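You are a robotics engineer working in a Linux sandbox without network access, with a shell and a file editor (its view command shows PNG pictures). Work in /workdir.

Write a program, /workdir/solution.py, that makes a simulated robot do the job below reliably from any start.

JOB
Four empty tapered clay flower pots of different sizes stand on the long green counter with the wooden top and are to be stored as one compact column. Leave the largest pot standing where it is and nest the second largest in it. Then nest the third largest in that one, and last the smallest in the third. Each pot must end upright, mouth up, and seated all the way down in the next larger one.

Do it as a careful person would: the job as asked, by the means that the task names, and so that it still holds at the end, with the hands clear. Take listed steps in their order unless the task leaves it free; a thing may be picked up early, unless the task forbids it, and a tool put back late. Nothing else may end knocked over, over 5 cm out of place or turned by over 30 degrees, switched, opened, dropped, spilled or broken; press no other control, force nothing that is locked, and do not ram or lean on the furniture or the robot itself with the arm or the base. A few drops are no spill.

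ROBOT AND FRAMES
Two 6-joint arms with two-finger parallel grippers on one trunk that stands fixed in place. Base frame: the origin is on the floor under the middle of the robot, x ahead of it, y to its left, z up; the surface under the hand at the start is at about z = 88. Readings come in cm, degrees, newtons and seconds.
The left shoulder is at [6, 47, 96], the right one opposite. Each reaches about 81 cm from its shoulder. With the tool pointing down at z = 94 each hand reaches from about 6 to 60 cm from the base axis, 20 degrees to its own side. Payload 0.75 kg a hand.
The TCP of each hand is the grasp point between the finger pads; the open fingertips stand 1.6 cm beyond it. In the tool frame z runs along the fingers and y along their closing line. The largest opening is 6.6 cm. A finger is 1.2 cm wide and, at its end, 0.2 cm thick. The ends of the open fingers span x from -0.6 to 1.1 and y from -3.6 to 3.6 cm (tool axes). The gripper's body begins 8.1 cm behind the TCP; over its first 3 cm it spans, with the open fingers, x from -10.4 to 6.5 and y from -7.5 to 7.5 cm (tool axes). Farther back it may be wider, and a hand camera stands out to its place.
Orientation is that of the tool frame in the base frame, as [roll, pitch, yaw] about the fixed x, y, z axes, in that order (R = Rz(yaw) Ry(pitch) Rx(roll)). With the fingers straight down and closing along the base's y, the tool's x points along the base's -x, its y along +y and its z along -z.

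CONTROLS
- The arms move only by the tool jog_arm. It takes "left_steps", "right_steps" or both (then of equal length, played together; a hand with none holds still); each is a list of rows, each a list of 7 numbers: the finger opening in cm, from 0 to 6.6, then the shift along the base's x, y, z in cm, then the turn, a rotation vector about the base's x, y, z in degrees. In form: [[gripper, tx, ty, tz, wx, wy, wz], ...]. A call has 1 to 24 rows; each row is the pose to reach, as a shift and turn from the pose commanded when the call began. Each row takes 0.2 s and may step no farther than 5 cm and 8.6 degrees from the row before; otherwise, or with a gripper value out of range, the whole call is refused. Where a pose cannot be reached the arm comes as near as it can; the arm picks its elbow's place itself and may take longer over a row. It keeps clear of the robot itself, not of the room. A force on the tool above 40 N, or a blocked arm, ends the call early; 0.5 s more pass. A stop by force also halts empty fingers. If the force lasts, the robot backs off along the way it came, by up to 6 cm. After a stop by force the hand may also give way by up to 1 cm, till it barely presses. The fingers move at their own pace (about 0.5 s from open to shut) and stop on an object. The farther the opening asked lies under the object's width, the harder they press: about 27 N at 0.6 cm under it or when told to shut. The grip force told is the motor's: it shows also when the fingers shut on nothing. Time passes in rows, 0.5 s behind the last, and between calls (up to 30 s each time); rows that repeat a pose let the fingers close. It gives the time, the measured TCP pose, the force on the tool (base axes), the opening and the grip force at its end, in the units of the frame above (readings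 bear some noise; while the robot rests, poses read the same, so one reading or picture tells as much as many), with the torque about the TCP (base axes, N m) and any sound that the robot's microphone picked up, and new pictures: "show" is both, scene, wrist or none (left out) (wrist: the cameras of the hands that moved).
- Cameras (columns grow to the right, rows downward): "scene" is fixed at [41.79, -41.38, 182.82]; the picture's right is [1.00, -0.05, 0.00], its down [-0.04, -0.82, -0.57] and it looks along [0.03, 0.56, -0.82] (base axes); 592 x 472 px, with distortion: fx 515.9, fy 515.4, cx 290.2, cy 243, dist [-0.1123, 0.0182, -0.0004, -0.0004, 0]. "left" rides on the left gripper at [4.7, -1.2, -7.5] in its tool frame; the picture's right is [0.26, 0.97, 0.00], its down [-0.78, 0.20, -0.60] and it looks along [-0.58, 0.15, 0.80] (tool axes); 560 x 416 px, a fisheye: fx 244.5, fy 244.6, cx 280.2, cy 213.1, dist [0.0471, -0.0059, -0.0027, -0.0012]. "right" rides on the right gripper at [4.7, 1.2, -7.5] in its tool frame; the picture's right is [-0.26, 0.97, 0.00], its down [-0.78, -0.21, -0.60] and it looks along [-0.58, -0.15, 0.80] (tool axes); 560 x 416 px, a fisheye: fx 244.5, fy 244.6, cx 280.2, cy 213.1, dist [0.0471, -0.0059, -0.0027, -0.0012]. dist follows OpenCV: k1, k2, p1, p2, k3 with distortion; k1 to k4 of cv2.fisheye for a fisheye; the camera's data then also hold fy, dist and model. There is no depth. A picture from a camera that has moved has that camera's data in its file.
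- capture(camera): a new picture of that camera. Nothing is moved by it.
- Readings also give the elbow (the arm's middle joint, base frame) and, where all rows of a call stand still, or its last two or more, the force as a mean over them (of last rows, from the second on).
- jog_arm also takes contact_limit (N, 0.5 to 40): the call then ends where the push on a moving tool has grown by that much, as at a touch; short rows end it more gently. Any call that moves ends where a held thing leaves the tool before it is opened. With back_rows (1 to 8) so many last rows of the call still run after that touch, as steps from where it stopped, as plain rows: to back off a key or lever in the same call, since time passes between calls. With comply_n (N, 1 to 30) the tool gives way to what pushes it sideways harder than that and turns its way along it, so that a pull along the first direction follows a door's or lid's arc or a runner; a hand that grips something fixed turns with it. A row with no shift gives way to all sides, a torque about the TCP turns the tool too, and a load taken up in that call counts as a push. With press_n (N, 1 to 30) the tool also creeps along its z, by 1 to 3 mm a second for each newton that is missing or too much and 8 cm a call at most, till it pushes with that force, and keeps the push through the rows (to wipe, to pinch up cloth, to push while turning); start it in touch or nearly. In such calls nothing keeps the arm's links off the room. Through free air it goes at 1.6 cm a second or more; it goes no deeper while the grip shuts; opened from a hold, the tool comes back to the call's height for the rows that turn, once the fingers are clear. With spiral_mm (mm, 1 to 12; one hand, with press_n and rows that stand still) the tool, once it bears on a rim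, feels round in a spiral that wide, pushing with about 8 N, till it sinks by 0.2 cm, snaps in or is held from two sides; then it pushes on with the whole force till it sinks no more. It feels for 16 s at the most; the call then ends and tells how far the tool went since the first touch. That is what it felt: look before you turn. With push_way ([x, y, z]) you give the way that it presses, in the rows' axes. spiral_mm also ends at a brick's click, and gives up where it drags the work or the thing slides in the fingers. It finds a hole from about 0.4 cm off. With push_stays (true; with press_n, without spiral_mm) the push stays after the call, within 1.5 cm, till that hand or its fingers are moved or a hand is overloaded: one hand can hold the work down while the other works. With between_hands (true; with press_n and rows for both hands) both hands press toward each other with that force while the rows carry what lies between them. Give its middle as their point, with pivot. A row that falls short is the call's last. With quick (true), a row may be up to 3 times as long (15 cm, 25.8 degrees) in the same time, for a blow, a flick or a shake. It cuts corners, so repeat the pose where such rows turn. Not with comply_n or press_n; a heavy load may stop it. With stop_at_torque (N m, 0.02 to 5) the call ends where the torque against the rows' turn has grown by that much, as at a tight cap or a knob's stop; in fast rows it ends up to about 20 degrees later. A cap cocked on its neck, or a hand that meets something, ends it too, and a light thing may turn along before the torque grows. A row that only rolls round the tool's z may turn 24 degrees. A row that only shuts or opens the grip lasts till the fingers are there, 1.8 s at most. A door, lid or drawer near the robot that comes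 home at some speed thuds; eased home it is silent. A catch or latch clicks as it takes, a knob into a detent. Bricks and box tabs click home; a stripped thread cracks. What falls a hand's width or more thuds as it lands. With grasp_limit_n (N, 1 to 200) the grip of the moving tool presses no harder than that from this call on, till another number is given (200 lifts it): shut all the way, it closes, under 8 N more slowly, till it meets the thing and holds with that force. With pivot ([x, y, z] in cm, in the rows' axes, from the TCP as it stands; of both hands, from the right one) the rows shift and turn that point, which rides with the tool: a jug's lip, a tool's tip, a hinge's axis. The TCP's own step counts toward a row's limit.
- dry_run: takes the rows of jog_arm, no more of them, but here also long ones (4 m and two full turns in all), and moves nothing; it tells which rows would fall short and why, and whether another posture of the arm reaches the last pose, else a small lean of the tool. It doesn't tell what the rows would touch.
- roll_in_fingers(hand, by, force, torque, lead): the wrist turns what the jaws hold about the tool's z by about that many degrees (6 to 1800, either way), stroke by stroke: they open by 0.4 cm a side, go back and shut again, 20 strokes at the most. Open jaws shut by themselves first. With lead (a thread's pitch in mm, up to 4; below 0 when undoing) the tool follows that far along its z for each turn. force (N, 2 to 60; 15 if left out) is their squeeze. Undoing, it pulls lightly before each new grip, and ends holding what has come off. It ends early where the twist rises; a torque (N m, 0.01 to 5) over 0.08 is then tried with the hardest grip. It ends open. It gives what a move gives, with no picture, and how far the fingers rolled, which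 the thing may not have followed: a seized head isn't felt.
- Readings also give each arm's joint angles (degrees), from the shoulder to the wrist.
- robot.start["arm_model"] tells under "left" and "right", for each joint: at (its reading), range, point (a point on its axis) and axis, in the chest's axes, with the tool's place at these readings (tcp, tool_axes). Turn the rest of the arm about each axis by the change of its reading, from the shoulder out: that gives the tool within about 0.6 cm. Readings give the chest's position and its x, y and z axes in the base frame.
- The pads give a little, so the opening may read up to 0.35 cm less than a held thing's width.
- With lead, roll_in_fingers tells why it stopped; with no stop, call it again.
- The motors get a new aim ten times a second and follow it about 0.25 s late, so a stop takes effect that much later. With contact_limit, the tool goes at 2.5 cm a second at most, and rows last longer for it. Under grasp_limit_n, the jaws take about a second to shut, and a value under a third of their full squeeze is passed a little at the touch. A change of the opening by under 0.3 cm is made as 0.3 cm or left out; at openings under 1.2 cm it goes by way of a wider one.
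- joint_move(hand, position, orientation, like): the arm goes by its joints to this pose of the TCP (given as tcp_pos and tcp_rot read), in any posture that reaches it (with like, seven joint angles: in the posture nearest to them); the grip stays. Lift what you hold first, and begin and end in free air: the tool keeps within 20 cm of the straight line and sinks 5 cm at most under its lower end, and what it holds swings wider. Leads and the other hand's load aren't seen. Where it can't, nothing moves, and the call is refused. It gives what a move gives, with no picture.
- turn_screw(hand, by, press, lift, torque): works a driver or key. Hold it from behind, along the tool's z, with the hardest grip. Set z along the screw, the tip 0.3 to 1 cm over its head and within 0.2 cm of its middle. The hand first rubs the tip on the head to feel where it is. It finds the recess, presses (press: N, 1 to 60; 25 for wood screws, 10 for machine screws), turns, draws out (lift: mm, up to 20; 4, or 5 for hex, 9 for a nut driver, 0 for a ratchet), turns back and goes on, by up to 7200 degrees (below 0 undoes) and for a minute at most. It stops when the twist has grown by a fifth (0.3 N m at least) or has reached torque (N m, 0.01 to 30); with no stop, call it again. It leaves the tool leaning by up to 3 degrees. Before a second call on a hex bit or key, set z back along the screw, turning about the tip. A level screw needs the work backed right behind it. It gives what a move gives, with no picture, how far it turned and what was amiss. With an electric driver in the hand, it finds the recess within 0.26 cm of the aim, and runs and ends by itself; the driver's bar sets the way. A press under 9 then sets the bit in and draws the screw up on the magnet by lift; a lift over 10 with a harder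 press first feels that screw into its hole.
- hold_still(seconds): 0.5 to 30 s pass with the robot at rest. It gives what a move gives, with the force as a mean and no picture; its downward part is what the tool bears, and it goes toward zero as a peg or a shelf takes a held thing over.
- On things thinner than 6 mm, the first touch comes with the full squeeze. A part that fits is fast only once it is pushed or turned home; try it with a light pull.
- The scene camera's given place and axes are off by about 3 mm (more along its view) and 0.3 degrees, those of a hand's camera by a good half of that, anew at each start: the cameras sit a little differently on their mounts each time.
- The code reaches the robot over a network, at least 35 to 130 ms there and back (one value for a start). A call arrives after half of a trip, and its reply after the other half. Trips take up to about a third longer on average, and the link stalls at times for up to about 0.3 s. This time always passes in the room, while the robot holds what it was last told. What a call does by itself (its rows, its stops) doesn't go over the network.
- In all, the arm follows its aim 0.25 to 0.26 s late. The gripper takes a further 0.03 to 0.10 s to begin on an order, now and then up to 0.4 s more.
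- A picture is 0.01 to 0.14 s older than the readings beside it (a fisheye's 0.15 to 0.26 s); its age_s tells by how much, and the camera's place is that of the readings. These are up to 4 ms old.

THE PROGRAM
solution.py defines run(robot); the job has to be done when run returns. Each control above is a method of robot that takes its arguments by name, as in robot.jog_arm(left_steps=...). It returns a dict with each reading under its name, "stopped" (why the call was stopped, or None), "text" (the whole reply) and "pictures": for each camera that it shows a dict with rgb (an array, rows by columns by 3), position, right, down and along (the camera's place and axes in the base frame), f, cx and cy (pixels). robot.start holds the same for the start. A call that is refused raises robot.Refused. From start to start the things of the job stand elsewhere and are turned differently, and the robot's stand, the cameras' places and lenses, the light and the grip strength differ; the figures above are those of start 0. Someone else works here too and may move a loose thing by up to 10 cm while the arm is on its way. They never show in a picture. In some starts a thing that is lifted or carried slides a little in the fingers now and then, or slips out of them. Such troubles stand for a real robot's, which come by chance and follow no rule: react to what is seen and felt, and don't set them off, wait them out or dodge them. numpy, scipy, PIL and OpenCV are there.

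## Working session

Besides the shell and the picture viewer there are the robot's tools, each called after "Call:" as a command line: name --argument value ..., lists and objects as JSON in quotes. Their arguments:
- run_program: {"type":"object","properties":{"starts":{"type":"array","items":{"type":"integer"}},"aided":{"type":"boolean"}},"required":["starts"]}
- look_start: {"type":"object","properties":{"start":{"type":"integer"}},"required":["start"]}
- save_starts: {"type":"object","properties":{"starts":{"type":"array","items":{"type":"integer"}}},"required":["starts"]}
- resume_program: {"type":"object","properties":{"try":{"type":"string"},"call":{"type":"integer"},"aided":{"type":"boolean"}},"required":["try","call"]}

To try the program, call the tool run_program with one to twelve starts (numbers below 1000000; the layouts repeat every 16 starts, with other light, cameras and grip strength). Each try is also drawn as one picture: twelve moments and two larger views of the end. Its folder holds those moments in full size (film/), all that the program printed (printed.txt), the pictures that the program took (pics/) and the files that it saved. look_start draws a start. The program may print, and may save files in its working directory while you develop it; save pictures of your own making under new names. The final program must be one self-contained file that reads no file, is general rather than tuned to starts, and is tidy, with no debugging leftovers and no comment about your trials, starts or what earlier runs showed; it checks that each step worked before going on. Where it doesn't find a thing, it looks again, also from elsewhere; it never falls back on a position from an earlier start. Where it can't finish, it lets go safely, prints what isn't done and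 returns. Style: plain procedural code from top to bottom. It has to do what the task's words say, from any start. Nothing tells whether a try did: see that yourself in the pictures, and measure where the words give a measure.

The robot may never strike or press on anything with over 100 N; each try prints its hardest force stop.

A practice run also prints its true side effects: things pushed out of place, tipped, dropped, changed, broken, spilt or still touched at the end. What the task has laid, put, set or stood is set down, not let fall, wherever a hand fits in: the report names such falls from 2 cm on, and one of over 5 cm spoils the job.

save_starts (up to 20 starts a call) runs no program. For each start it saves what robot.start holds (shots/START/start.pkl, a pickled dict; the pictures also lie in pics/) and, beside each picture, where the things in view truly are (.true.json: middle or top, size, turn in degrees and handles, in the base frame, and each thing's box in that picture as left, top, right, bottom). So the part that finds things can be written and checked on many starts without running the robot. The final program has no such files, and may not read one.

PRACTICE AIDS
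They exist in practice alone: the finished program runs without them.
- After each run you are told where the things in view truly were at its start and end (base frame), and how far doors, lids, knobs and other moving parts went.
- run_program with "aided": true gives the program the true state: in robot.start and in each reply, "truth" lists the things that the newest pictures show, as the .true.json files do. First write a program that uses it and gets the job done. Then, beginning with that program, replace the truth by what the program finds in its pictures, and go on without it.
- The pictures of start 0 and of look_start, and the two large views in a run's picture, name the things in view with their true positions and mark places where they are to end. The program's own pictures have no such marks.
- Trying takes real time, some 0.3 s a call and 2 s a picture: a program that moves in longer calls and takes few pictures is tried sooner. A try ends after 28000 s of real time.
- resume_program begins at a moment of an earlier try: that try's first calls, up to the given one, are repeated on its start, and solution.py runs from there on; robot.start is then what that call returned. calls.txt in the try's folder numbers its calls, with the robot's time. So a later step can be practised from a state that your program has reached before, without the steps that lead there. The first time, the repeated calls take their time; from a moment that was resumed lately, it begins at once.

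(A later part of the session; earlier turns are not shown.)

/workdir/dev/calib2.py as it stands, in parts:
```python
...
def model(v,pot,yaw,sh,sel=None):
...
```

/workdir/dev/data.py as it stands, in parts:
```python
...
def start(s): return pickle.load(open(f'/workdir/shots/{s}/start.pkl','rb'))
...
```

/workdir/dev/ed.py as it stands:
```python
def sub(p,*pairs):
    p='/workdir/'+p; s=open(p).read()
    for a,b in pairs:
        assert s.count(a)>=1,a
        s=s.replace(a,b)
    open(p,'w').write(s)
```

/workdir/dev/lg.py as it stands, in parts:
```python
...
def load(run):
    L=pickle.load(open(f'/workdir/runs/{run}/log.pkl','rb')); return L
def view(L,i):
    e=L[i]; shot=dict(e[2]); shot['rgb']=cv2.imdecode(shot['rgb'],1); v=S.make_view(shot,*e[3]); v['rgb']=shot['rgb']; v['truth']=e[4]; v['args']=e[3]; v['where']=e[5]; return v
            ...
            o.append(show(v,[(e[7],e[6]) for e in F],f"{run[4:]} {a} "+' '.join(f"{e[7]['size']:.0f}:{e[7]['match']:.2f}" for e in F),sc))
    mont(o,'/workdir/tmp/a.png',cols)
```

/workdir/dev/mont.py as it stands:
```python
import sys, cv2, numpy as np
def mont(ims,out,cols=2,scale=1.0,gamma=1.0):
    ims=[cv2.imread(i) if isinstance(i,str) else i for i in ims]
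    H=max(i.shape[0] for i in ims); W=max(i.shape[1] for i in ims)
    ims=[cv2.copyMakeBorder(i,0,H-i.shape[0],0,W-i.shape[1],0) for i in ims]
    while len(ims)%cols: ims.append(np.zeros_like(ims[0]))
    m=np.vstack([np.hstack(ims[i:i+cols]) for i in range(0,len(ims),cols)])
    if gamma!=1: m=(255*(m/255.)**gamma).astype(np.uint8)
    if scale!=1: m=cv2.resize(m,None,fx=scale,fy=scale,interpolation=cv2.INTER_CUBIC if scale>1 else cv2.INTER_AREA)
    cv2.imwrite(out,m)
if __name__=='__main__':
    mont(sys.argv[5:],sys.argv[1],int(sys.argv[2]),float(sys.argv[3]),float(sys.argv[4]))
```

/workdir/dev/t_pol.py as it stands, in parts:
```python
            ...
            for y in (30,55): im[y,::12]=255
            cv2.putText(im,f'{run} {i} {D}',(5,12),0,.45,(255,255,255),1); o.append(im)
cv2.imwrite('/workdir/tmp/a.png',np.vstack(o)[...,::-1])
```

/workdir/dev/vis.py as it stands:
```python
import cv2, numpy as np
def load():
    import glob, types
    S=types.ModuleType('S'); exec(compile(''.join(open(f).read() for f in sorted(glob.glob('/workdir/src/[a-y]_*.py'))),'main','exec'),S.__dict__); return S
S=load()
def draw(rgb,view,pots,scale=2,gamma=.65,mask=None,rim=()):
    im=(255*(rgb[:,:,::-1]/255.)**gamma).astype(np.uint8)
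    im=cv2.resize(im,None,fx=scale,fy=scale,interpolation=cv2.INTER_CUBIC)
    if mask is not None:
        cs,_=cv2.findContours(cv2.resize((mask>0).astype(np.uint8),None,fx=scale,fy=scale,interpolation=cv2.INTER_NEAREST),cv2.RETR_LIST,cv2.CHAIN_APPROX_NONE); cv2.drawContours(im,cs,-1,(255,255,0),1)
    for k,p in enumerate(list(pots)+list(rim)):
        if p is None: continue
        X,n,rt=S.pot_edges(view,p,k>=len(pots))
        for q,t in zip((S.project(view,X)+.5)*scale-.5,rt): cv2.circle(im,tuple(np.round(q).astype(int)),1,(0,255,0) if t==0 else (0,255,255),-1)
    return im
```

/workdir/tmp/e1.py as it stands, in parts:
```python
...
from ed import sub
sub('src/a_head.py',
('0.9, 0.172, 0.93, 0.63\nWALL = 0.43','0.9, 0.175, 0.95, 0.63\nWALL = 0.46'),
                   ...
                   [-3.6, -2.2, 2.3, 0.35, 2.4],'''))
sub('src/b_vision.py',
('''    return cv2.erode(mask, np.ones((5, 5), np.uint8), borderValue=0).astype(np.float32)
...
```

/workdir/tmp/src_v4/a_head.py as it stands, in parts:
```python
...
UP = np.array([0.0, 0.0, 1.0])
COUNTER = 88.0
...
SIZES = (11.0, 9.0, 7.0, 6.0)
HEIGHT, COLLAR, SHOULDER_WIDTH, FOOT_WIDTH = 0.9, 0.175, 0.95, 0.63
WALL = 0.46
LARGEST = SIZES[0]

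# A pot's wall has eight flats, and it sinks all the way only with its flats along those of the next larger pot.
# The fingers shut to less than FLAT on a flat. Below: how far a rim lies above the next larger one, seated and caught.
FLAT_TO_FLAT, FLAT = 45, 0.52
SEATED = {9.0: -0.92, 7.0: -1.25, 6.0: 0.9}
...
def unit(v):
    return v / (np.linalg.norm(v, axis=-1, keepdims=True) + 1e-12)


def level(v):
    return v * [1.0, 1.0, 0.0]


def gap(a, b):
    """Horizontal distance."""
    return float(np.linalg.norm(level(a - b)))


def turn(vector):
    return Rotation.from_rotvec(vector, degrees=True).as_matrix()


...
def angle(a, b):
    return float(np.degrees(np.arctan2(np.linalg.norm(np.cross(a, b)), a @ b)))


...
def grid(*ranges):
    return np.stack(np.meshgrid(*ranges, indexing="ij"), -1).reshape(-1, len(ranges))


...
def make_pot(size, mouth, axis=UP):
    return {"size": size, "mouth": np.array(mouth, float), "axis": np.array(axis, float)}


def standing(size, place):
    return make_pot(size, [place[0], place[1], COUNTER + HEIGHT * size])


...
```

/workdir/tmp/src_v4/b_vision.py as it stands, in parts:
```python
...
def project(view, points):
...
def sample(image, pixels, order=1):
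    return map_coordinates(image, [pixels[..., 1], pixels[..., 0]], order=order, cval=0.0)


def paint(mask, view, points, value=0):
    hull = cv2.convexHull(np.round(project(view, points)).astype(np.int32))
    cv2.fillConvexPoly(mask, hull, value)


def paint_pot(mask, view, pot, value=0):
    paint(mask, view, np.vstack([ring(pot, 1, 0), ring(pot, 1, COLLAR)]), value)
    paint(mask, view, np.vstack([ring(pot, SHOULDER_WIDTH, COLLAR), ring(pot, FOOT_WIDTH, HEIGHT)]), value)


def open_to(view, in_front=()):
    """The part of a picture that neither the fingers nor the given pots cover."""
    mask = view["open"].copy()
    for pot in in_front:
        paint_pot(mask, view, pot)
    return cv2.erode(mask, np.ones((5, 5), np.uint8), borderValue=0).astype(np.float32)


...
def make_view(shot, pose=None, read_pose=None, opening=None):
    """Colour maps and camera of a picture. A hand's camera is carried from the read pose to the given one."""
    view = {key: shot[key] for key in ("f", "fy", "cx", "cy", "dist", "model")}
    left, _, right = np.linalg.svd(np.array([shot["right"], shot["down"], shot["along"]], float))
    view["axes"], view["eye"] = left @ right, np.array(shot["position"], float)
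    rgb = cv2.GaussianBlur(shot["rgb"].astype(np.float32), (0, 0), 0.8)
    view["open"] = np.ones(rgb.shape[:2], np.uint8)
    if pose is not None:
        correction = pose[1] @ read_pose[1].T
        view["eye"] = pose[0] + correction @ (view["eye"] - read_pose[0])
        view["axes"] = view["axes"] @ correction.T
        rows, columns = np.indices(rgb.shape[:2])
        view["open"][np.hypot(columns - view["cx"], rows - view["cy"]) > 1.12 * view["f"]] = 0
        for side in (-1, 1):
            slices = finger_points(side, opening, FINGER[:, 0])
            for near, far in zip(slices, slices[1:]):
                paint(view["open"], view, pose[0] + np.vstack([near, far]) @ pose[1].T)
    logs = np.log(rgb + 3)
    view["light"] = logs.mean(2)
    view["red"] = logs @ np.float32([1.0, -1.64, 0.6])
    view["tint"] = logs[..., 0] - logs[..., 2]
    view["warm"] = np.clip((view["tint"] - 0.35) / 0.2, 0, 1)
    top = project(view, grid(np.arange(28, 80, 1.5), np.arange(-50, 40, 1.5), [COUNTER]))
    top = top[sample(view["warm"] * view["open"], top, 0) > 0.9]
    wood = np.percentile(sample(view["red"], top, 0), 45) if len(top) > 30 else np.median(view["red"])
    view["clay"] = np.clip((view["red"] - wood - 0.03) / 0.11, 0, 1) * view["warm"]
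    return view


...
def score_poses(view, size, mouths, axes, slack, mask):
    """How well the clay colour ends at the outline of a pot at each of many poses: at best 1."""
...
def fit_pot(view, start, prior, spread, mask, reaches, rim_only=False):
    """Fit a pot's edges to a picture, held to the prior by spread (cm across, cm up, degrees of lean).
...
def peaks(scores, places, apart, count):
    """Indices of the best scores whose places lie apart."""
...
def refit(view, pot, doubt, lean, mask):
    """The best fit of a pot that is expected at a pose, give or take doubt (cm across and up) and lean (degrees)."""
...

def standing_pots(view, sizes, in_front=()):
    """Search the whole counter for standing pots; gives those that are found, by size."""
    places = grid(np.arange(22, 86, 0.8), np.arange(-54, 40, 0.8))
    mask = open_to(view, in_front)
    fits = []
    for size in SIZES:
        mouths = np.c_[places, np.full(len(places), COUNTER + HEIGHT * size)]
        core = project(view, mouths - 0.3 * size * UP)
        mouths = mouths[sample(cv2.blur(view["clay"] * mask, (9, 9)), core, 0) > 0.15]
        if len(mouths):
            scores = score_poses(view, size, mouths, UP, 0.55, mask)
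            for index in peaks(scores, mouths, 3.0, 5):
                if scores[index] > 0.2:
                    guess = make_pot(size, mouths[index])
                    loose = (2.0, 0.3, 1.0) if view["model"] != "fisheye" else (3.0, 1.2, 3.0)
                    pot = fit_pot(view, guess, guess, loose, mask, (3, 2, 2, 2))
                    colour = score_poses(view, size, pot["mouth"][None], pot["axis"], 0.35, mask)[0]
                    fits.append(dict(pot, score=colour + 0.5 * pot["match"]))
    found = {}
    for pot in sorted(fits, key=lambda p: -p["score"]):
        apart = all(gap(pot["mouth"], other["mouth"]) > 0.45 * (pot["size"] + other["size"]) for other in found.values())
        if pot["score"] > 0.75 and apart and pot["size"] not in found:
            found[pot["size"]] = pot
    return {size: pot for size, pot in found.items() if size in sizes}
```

```bash
cd /workdir && python - <<'E'
import sys; sys.path.insert(0,'dev')
from ed import sub
sub('src/a_head.py',
('''LARGEST = SIZES[0]
''','''LARGEST = SIZES[0]

# A pot on its side: the angle by which its axis rises toward the mouth, and the height of its middle.
LYING_RISE, LYING_HEIGHT = 12.5, 0.4
'''),
('''def standing(size, place):
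    return make_pot(size, [place[0], place[1], COUNTER + HEIGHT * size])
''','''def middle_of(pot):
    return pot["mouth"] - HEIGHT / 2 * pot["size"] * pot["axis"]


def is_upright(pot):
    return pot["axis"][2] > 0.7


def is_lying(pot):
    return abs(pot["axis"][2]) <= 0.7


def resting(size, place, axis=UP):
    """A pot at rest on the counter with its middle over a place: upright, lying or upside down, as is nearest to the axis."""
    if abs(axis[2]) > 0.7:
        axis, height = np.sign(axis[2]) * UP, HEIGHT / 2
    else:
        axis, height = unit(unit(level(axis)) + np.tan(np.radians(LYING_RISE)) * UP), LYING_HEIGHT
    return make_pot(size, level(place) + (COUNTER + height * size) * UP + HEIGHT / 2 * size * axis, axis)
'''))
s=open('src/b_vision.py').read()
s=s[:s.index('def standing_pots')]+'''def find_pots(view):
    """Search the whole counter for pots, upright, lying or upside down; gives those that are found, by size."""
    places = grid(np.arange(22, 86, 0.8), np.arange(-54, 40, 0.8), [0])
    sideways = [turn(azimuth * UP)[0] for azimuth in range(0, 360, 20)]
    mask = open_to(view)
    clay = cv2.blur(view["clay"] * mask, (9, 9))
    loose = (2.0, 0.3, 1.0) if view["model"] != "fisheye" else (3.0, 1.2, 3.0)
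    fits = []
    for size in SIZES:
        for axes, least_clay, doubt in (([UP], 0.15, 0.0), (sideways, 0.3, 0.1), ([-UP], 0.3, 0.2)):
            models = [resting(size, np.zeros(3), axis) for axis in axes[:1 if size == LARGEST and not doubt else 99 * (size < LARGEST)]]
            if not models:
                continue
            near = places[sample(clay, project(view, places + middle_of(models[0]) + 0.15 * size * UP), 0) > least_clay]
            if not len(near):
                continue
            mouths = np.vstack([near + model["mouth"] for model in models])
            axes = np.repeat([model["axis"] for model in models], len(near), 0)
            scores = score_poses(view, size, mouths, axes, 0.55, mask)
            for index in peaks(scores, mouths, 3.0, 5):
                if scores[index] > 0.2:
                    guess = make_pot(size, mouths[index], axes[index])
                    pot = fit_pot(view, guess, guess, loose[:2] + (8,) if is_lying(guess) else loose, mask, (3, 2, 2, 2))
                    colour = score_poses(view, size, pot["mouth"][None], pot["axis"], 0.35, mask)[0]
                    fits.append(dict(pot, score=colour + 0.5 * pot["match"] - doubt))
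    found = {}
    for pot in sorted(fits, key=lambda p: -p["score"]):
        if pot["score"] > 0.75 and pot["size"] not in found and not any(overlap(pot, other) for other in found.values()):
            found[pot["size"]] = pot
    return found


def overlap(pot, other):
    return gap(middle_of(pot), middle_of(other)) < 0.4 * (pot["size"] + other["size"])
'''
open('src/b_vision.py','w').write(s)
E
cat > dev/t_find.py <<'E'
import pickle,sys,glob,json,time,numpy as np,cv2,os
from lg import *
from multiprocessing import Pool
def truths(T):
    o={}
    for t in T:
        if t['name']=='clay pot' and 'centre' in t:
            D=float(round(t['size'][0])); c=np.array(t['centre']); ax=S.UP if t.get('tilt',0)<20 else (-S.UP if t['tilt']>160 else None)
            for u in T:
                if u['name']=='clay pot' and 'top' in u and u['yaw']==t['yaw'] and np.linalg.norm(c-u['top'])<.5*D and ax is None: ax=S.unit(c-u['top'])
            o[D]=(c,t.get('tilt',0),ax)
    return o
def job(a):
    if a[0]=='shot':
        st=pickle.load(open(f'/workdir/shots/{a[1]}/start.pkl','rb')); v=S.make_view(st['pictures']['scene']); T={}
        for f in glob.glob(f'/workdir/shots/{a[1]}/pics/*.true.json'):
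            j=json.load(open(f)); T.update(truths(j if isinstance(j,list) else j['things']))
    else:
        L=load(a[0]); v=view(L,a[1]); T={}
        for e in L[:a[1]+1]:
            if e[0]=='view' and e[4]: T.update(truths(e[4]))
    t=time.time(); F=S.find_pots(v); t=time.time()-t; o=[]; bad=0; ok=[]
    for D,p in F.items():
        if D not in T: continue
        c,tilt,ax=T[D]; d=S.gap(S.middle_of(p),c); kind='U' if S.is_upright(p) else 'L' if S.is_lying(p) else 'D'; true='U' if tilt<20 else 'L' if tilt<120 else 'D'
        e=S.angle(ax,p['axis']) if ax is not None else 0
        if d>3 or kind!=true or e>25: o.append(f"BAD {D:.0f}{kind} s{p['score']:.2f} m{p['match']:.2f} at {np.round(S.middle_of(p)[:2])} true {true} d{d:.0f} e{e:.0f}"); bad+=1
        else:
            ok.append((kind,p['score']))
            if kind!='U': o.append(f"{D:.0f}{kind} s{p['score']:.2f} d{d:.1f} e{e:.0f}")
    miss=[f'{D:.0f}' for D in T if D not in F and T[D][1]>20]
    return a,o,miss,t,ok,v['model']
if __name__=='__main__':
    J=[]
    for a in sys.argv[1:]:
        if a=='shots': J+=[('shot',int(os.path.basename(d))) for d in glob.glob('/workdir/shots/*')]; continue
        for f in sorted(glob.glob(f'/workdir/runs/{a}*/log.pkl')):
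            r=f.split('/')[-2]; L=load(r)
            J+=[(r,i) for i,e in enumerate(L) if e[0]=='view' and e[4] and('search' in e[5] or e[5].startswith(('scene_view<run','hand_view<look_from<run')))][:14]
    R=Pool(2).map(job,J,1)
    for a,o,miss,t,ok,m in R:
        if o or miss: print(a[0],a[1],m[:4],'; '.join(o),'miss '+','.join(miss) if miss else '')
    ok=sum([r[4] for r in R],[]); print(len(R),'views',len(ok),'ok; time mean/max',np.mean([r[3] for r in R]).round(1),np.max([r[3] for r in R]).round(1),'upright score pct',np.percentile([s for k,s in ok if k=='U'],[2,10,50]).round(2))
E
cd dev && python t_find.py shots 025_start13 026 019 018
```

```text
shot 18 radi BAD 7D s0.89 m0.81 at [ 67. -35.] true U d2 e180 
025_start13 241 radi 9L s1.14 d0.6 e1; 7L s0.95 d0.5 e1 miss 6
025_start13 245 fish 6L s0.99 d2.4 e0 miss 9,7
025_start13 253 fish 9L s1.24 d2.9 e2; 7L s1.13 d2.8 e4 miss 6
025_start13 261 fish 6L s0.92 d1.6 e0 miss 9,7
026_start8 350 radi 7L s1.26 d0.4 e1 
026_start8 354 fish BAD 7L s0.98 m0.96 at [ 64. -21.] true L d3 e2 
026_start8 360 fish 7L s0.84 d1.7 e3 
026_start8 366 fish 7L s1.17 d2.4 e0 
019_start14 63 radi  miss 9
019_start14 68 radi  miss 9
019_start14 72 fish  miss 9
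019_start14 78 fish  miss 9
019_start14 86 fish  miss 9
019_start14 90 fish 9L s0.87 d1.8 e7 
019_start18 0 radi BAD 6U s1.07 m0.94 at [ 66. -35.] true U d19 e0; BAD 7L s0.77 m0.71 at [34. 10.] true U d55 e79 
019_start18 3 radi BAD 6U s1.05 m0.93 at [ 66. -35.] true U d19 e0; BAD 7U s0.80 m0.80 at [34. 10.] true U d55 e0 
019_start18 152 radi BAD 6U s0.99 m0.85 at [ 66. -35.] true U d19 e0 
019_start18 204 radi 7L s1.11 d0.4 e4 
019_start18 209 radi 7L s1.13 d0.3 e5 
019_start18 213 fish BAD 6L s1.00 m0.97 at [ 52. -43.] true U d12 e77 miss 7
019_start18 219 fish  miss 7
019_start18 225 fish 7L s1.15 d2.2 e1 
019_start18 233 radi 7L s1.21 d0.4 e4 
019_start18 238 radi 7L s1.12 d0.3 e5 
019_start18 242 fish BAD 7L s0.86 m0.90 at [ 53. -43.] true L d3 e5 
019_start18 250 fish  miss 7
84 views 273 ok; time mean/max 0.9 1.5 upright score pct [0.79 0.87 1.07]
```

```bash
cd /workdir && cat > dev/t_show.py <<'E'
import sys
from lg import *
o=[]; crop=None
for a in sys.argv[1:]:
    if '_' in a: L=load(a); continue
    v=view(L,int(a)); F=S.find_pots(v); print(a,{D:(np.round(S.middle_of(p)[:2]).tolist(),round(p['axis'][2],1),round(p['score'],2),round(p['match'],2)) for D,p in F.items()})
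    sc=2; im=draw(v['rgb'],v,list(F.values()),sc); cl=cv2.resize((v['clay']*255).astype(np.uint8),None,fx=sc,fy=sc)[...,None].repeat(3,2)
    P=np.array([t['centre'] for t in v['truth'] if t['name']=='clay pot' and 'centre' in t]); q=S.project(v,P)*sc
    x0,y0=np.maximum(q.min(0)-80,0).astype(int); x1,y1=(q.max(0)+80).astype(int)
    o+=[im[y0:y1,x0:x1],cl[y0:y1,x0:x1]]
mont(o,'/workdir/tmp/a.png',4)
E
cd dev && python t_show.py 019_start18 3 019_start14 68
```

```text
3 {6.0: ([66.0, -35.0], np.float64(1.0), np.float64(1.05), 0.93), 11.0: ([54.0, -8.0], np.float64(1.0), np.float64(0.82), 0.79), 7.0: ([34.0, 10.0], np.float64(1.0), np.float64(0.8), 0.8)}
68 {6.0: ([30.0, -22.0], np.float64(1.0), np.float64(1.14), 0.8), 7.0: ([54.0, -22.0], np.float64(1.0), np.float64(1.06), 0.82), 11.0: ([48.0, -4.0], np.float64(1.0), np.float64(1.0), 0.85)}
```

View /workdir/tmp/a.png

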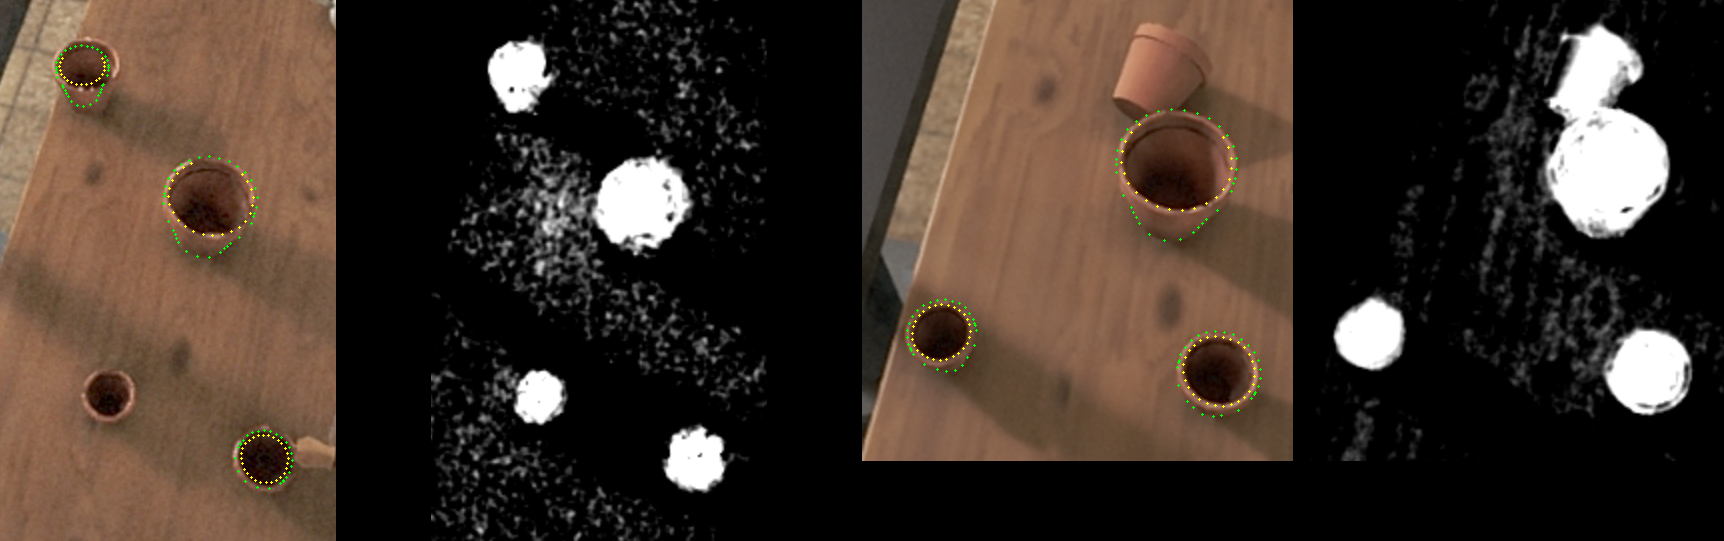

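```bash
cd /workdir/dev && cat > t_clay.py <<'E'
import sys
from lg import *
from t_find import truths
import matplotlib; 
E
python -c "import matplotlib" 2>&1; cat > t_clay.py <<'E'
import sys
from lg import *
from t_find import truths
o=[]
for run,i in (('019_start18',3),('019_start14',68),('025_start13',241),('026_start8',350),('019_start14',86),('019_start18',219),('019_start10',0),('019_start15',0)):
    L=load(run); v=view(L,i); T=truths(v['truth']); m=np.zeros(v['open'].shape,np.uint8)
    for D,(c,t,ax) in T.items():
        if ax is None: continue
        p=S.make_pot(D,c+.45*D*ax,ax); p=S.refit(v,p,(1.5 if v['model']!='fisheye' else 4,.3),2,S.open_to(v))
        if p['match']>.5: S.paint_pot(m,v,p,1)
    inn=cv2.erode(m,np.ones((3,3),np.uint8))>0; out=(cv2.dilate(m,np.ones((41,41),np.uint8))>0)&(cv2.dilate(m,np.ones((9,9),np.uint8))==0)&(v['warm']>.9)&(v['open']>0)
    im=np.zeros((300,360,3),np.uint8)
    for sel,ch in((out,1),(inn,2)):
        x=np.clip(((v['light'][sel]-2)*100).astype(int),0,359); y=np.clip((240-v['red'][sel]*400).astype(int),0,299)
        h=np.zeros((300,360),np.float32); np.add.at(h,(y,x),1); im[...,ch]=np.clip(h*110,0,255)
    cv2.putText(im,f'{run} {i}',(5,15),0,.5,(255,255,255),1)
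    for k in range(2,6): cv2.line(im,((k-2)*100,290),((k-2)*100,299),(255,255,255))
    for r in np.arange(-.1,.6,.1): cv2.line(im,(0,int(240-r*400)),(8,int(240-r*400)),(255,255,255))
    o.append(im)
mont(o,'/workdir/tmp/a.png',4)
E
python t_clay.py
```

```text
Traceback (most recent call last):
  File "<string>", line 1, in <module>
    import matplotlib
ModuleNotFoundError: No module named 'matplotlib'
```

View /workdir/tmp/a.png

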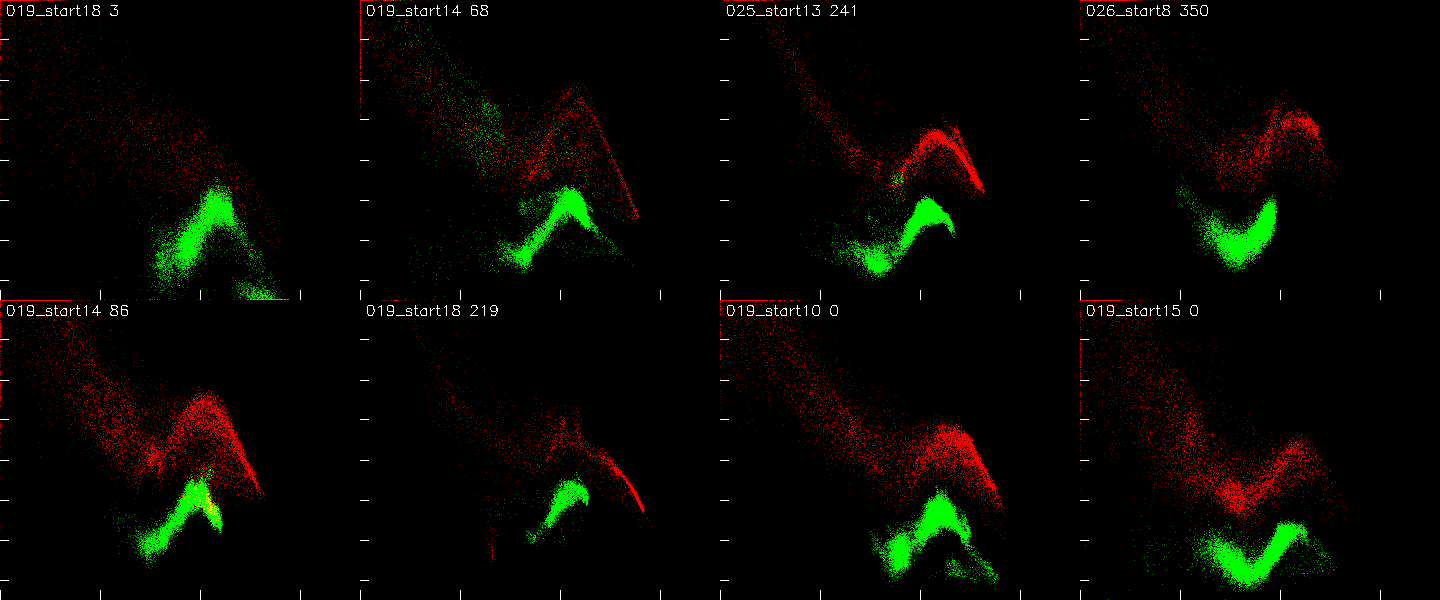

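```bash
cd /workdir/dev && cat > t_tone.py <<'E'
import sys,glob,os,pickle,json
from lg import *
from t_find import truths
B=np.arange(2.8,5.11,.1); rows=[];rowsc=[]
def add(v,T):
    m=np.zeros(v['open'].shape,np.uint8); top=np.zeros_like(m)
    S.paint(top,v,S.grid(np.arange(28,76,2.),np.arange(-45,30,2.),[88]),1)
    for D,(c,t,ax) in T.items():
        if ax is not None: S.paint_pot(m,v,S.make_pot(D,c+.45*D*ax,ax),1)
    out=(top>0)&(cv2.dilate(m,np.ones((13,13),np.uint8))==0)&(v['warm']>.9); inn=cv2.erode(m,np.ones((7,7),np.uint8))>0
    for sel,R,n in((out,rows,60),(inn&(v['warm']>.9),rowsc,25)):
        l,r=v['light'][sel],v['red'][sel]; R.append([np.median(r[abs(l-b)<.05]) if (abs(l-b)<.05).sum()>n else np.nan for b in B])
for d in sorted(glob.glob('/workdir/shots/*')):
    st=pickle.load(open(d+'/start.pkl','rb')); T={}
    for f in glob.glob(d+'/pics/*.true.json'):
        j=json.load(open(f)); T.update(truths(j if isinstance(j,list) else j['things']))
    add(S.make_view(st['pictures']['scene']),T)
W=np.array(rows);C=np.array(rowsc); sh=np.zeros(len(B))
import warnings; warnings.simplefilter('ignore')
for _ in range(10):
    off=np.nanmedian((W-sh)[:,(B>3.4)&(B<4.5)],1); sh=np.nan_to_num(np.nanmedian(W-off[:,None],0))
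np.set_printoptions(linewidth=220,precision=2,suppress=True)
print('l   ',B);print('n   ',np.isfinite(W).sum(0)*1.);print('wood',sh);print('sd  ',np.nanstd(W-off[:,None],0));print('clay',np.nanmedian(C-off[:,None],0));print('sd  ',np.nanstd(C-off[:,None],0))
E
python t_tone.py
```

```text
l    [2.8 2.9 3.  3.1 3.2 3.3 3.4 3.5 3.6 3.7 3.8 3.9 4.  4.1 4.2 4.3 4.4 4.5 4.6 4.7 4.8 4.9 5.  5.1]
n    [12. 10. 11. 11. 18. 24. 31. 35. 36. 36. 36. 36. 36. 34. 30. 26. 19. 14. 10.  7.  1.  0.  0.  0.]
wood [-0.07 -0.08 -0.05 -0.02 -0.   -0.02 -0.02 -0.04 -0.04 -0.03 -0.01  0.03  0.06  0.07  0.06  0.04 -0.   -0.04 -0.07 -0.08 -0.06  0.    0.    0.  ]
sd   [0.05 0.05 0.07 0.06 0.04 0.03 0.02 0.01 0.01 0.01 0.01 0.02 0.02 0.01 0.02 0.03 0.03 0.04 0.03 0.02 0.    nan  nan  nan]
clay [0.39 0.36 0.33 0.3  0.27 0.25 0.22 0.19 0.18 0.18 0.2  0.22 0.24 0.26 0.25 0.24 0.22 0.18 0.15 0.1  0.09  nan  nan  nan]
sd   [0.03 0.03 0.03 0.04 0.03 0.03 0.03 0.03 0.03 0.03 0.02 0.02 0.02 0.02 0.03 0.03 0.03 0.03 0.03 0.03 0.03  nan  nan  nan]
```

```bash
cd /workdir && python - <<'E'
import sys; sys.path.insert(0,'dev')
from ed import sub
sub('src/b_vision.py',
('''    view["red"] = logs @ np.float32([1.0, -1.64, 0.6])
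''','''    view["red"] = logs @ np.float32([1.0, -1.64, 0.6]) - np.interp(view["light"], *TONE_CURVE).astype(np.float32)
'''),('view["red"] - wood - 0.03','view["red"] - wood - 0.04'))
sub('src/a_head.py',('''# A pot on its side:''','''# Clay is redder than wood. The cameras' tone curve adds to the redness of both: log brightness, and what it adds there.
TONE_CURVE = [3.2, 3.65, 4.1, 4.3, 4.9], [0.0, -0.04, 0.07, 0.04, -0.13]

# A pot on its side:'''))
E
cd dev && cat > t_refit.py <<'E'
import sys,glob
from lg import *
from multiprocessing import Pool
def job(r):
    L=load(r); o=[]; V={}
    for e in L:
        if e[0]=='fit':
            v=V.get(e[1]) or view(L,e[1]); V={e[1]:v}; f=S.refit(v,e[2],e[3],e[4],mask(v,e)); g=e[7]
            o.append((r,e[1],e[8].split('<')[0],g['size'],g['match'],f['match'],np.linalg.norm(f['mouth']-g['mouth']),S.angle(f['axis'],g['axis'])))
    return o
if __name__=='__main__':
    R=sum(Pool(2).map(job,[f.split('/')[-2] for a in sys.argv[1:] for f in sorted(glob.glob(f'/workdir/runs/{a}*/log.pkl'))],1),[])
    for k in sorted({r[2] for r in R}):
        A=np.array([r[4:] for r in R if r[2]==k and max(r[4:6])>.5]); print(k,len(A),'match old',np.percentile(A[:,0],[2,10,50]).round(2),'new',np.percentile(A[:,1],[2,10,50]).round(2),'shift',np.percentile(A[:,2],[50,90,99]).round(2),'ang',np.percentile(A[:,3],[50,90,99]).round(1))
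    for r in R:
        if r[6]>.6 and max(r[4:6])>.5: print(r[:4],np.round(r[4:],2))
E
python t_refit.py 019; python t_find.py shots 025_start13 026 019 018
```

```text
follow 64 match old [0.71 0.77 0.89] new [0.74 0.84 0.95] shift [0.06 0.17 0.3 ] ang [0.5 1.3 2.4]
look_into_column 26 match old [0.8  0.82 0.88] new [0.91 0.95 0.99] shift [0.22 0.32 0.66] ang [1.8 2.3 4.5]
sight 375 match old [0.73 0.8  0.9 ] new [0.76 0.85 0.95] shift [0.06 0.25 0.77] ang [0.4 1.6 3.7]
('019_start11', 36, 'sight', 11.0) [0.97 0.56 2.31 5.36]
('019_start11', 96, 'sight', 11.0) [0.87 0.88 0.98 1.29]
('019_start11', 100, 'sight', 11.0) [0.94 0.96 1.21 4.01]
('019_start12', 44, 'sight', 9.0) [0.86 0.94 0.62 1.04]
('019_start15', 136, 'sight', 11.0) [0.8  0.94 0.98 4.55]
('019_start15', 149, 'sight', 11.0) [0.82 0.99 0.7  3.73]
('019_start15', 165, 'look_into_column', 11.0) [0.81 0.97 0.76 5.1 ]
('019_start18', 120, 'sight', 11.0) [0.56 0.54 0.62 0.17]
('019_start9', 81, 'sight', 11.0) [0.88 1.   0.67 1.81]
025_start13 241 radi 7L s1.11 d0.5 e4; 9L s1.06 d0.5 e1 miss 6
025_start13 245 fish 6L s1.15 d2.3 e0; 7L s0.80 d1.6 e7 miss 9
025_start13 253 fish 9L s1.36 d2.8 e1; 7L s1.28 d2.9 e2 miss 6
025_start13 261 fish 6L s1.20 d1.5 e0; 9L s1.03 d1.4 e1 miss 7
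026_start8 350 radi 7L s1.22 d0.4 e1 
026_start8 354 fish BAD 7L s1.24 m1.00 at [ 65. -21.] true L d4 e1; BAD 9L s0.80 m0.86 at [57. -1.] true U d21 e75 
026_start8 360 fish 7L s0.92 d1.9 e3 
026_start8 366 fish 7L s1.15 d2.6 e1 
019_start14 63 radi 9L s0.96 d0.5 e3 
019_start14 68 radi 9L s0.97 d0.3 e1 
019_start14 72 fish BAD 9U s0.95 m0.80 at [47. -6.] true L d15 e77 
019_start14 78 fish 9L s1.10 d1.3 e1 
019_start14 86 fish  miss 9
019_start14 90 fish 9L s1.20 d1.4 e7; BAD 6U s1.10 m0.82 at [ 31. -25.] true U d3 e1 
019_start18 0 radi BAD 6D s0.95 m0.85 at [ 48. -32.] true U d1 e180 
019_start18 152 radi BAD 6D s0.96 m0.96 at [ 48. -32.] true U d1 e180 
019_start18 204 radi 7L s1.14 d0.4 e3 
019_start18 209 radi 7L s1.11 d0.4 e4 
019_start18 213 fish 7L s0.99 d2.6 e3 
019_start18 219 fish  miss 7
019_start18 225 fish 7L s1.21 d2.2 e1 
019_start18 233 radi 7L s1.14 d0.4 e4 
019_start18 238 radi 7L s1.06 d0.4 e4 
019_start18 242 fish 7L s0.90 d2.4 e3 
019_start18 250 fish  miss 7
84 views 294 ok; time mean/max 0.8 1.3 upright score pct [0.84 1.   1.19]
```

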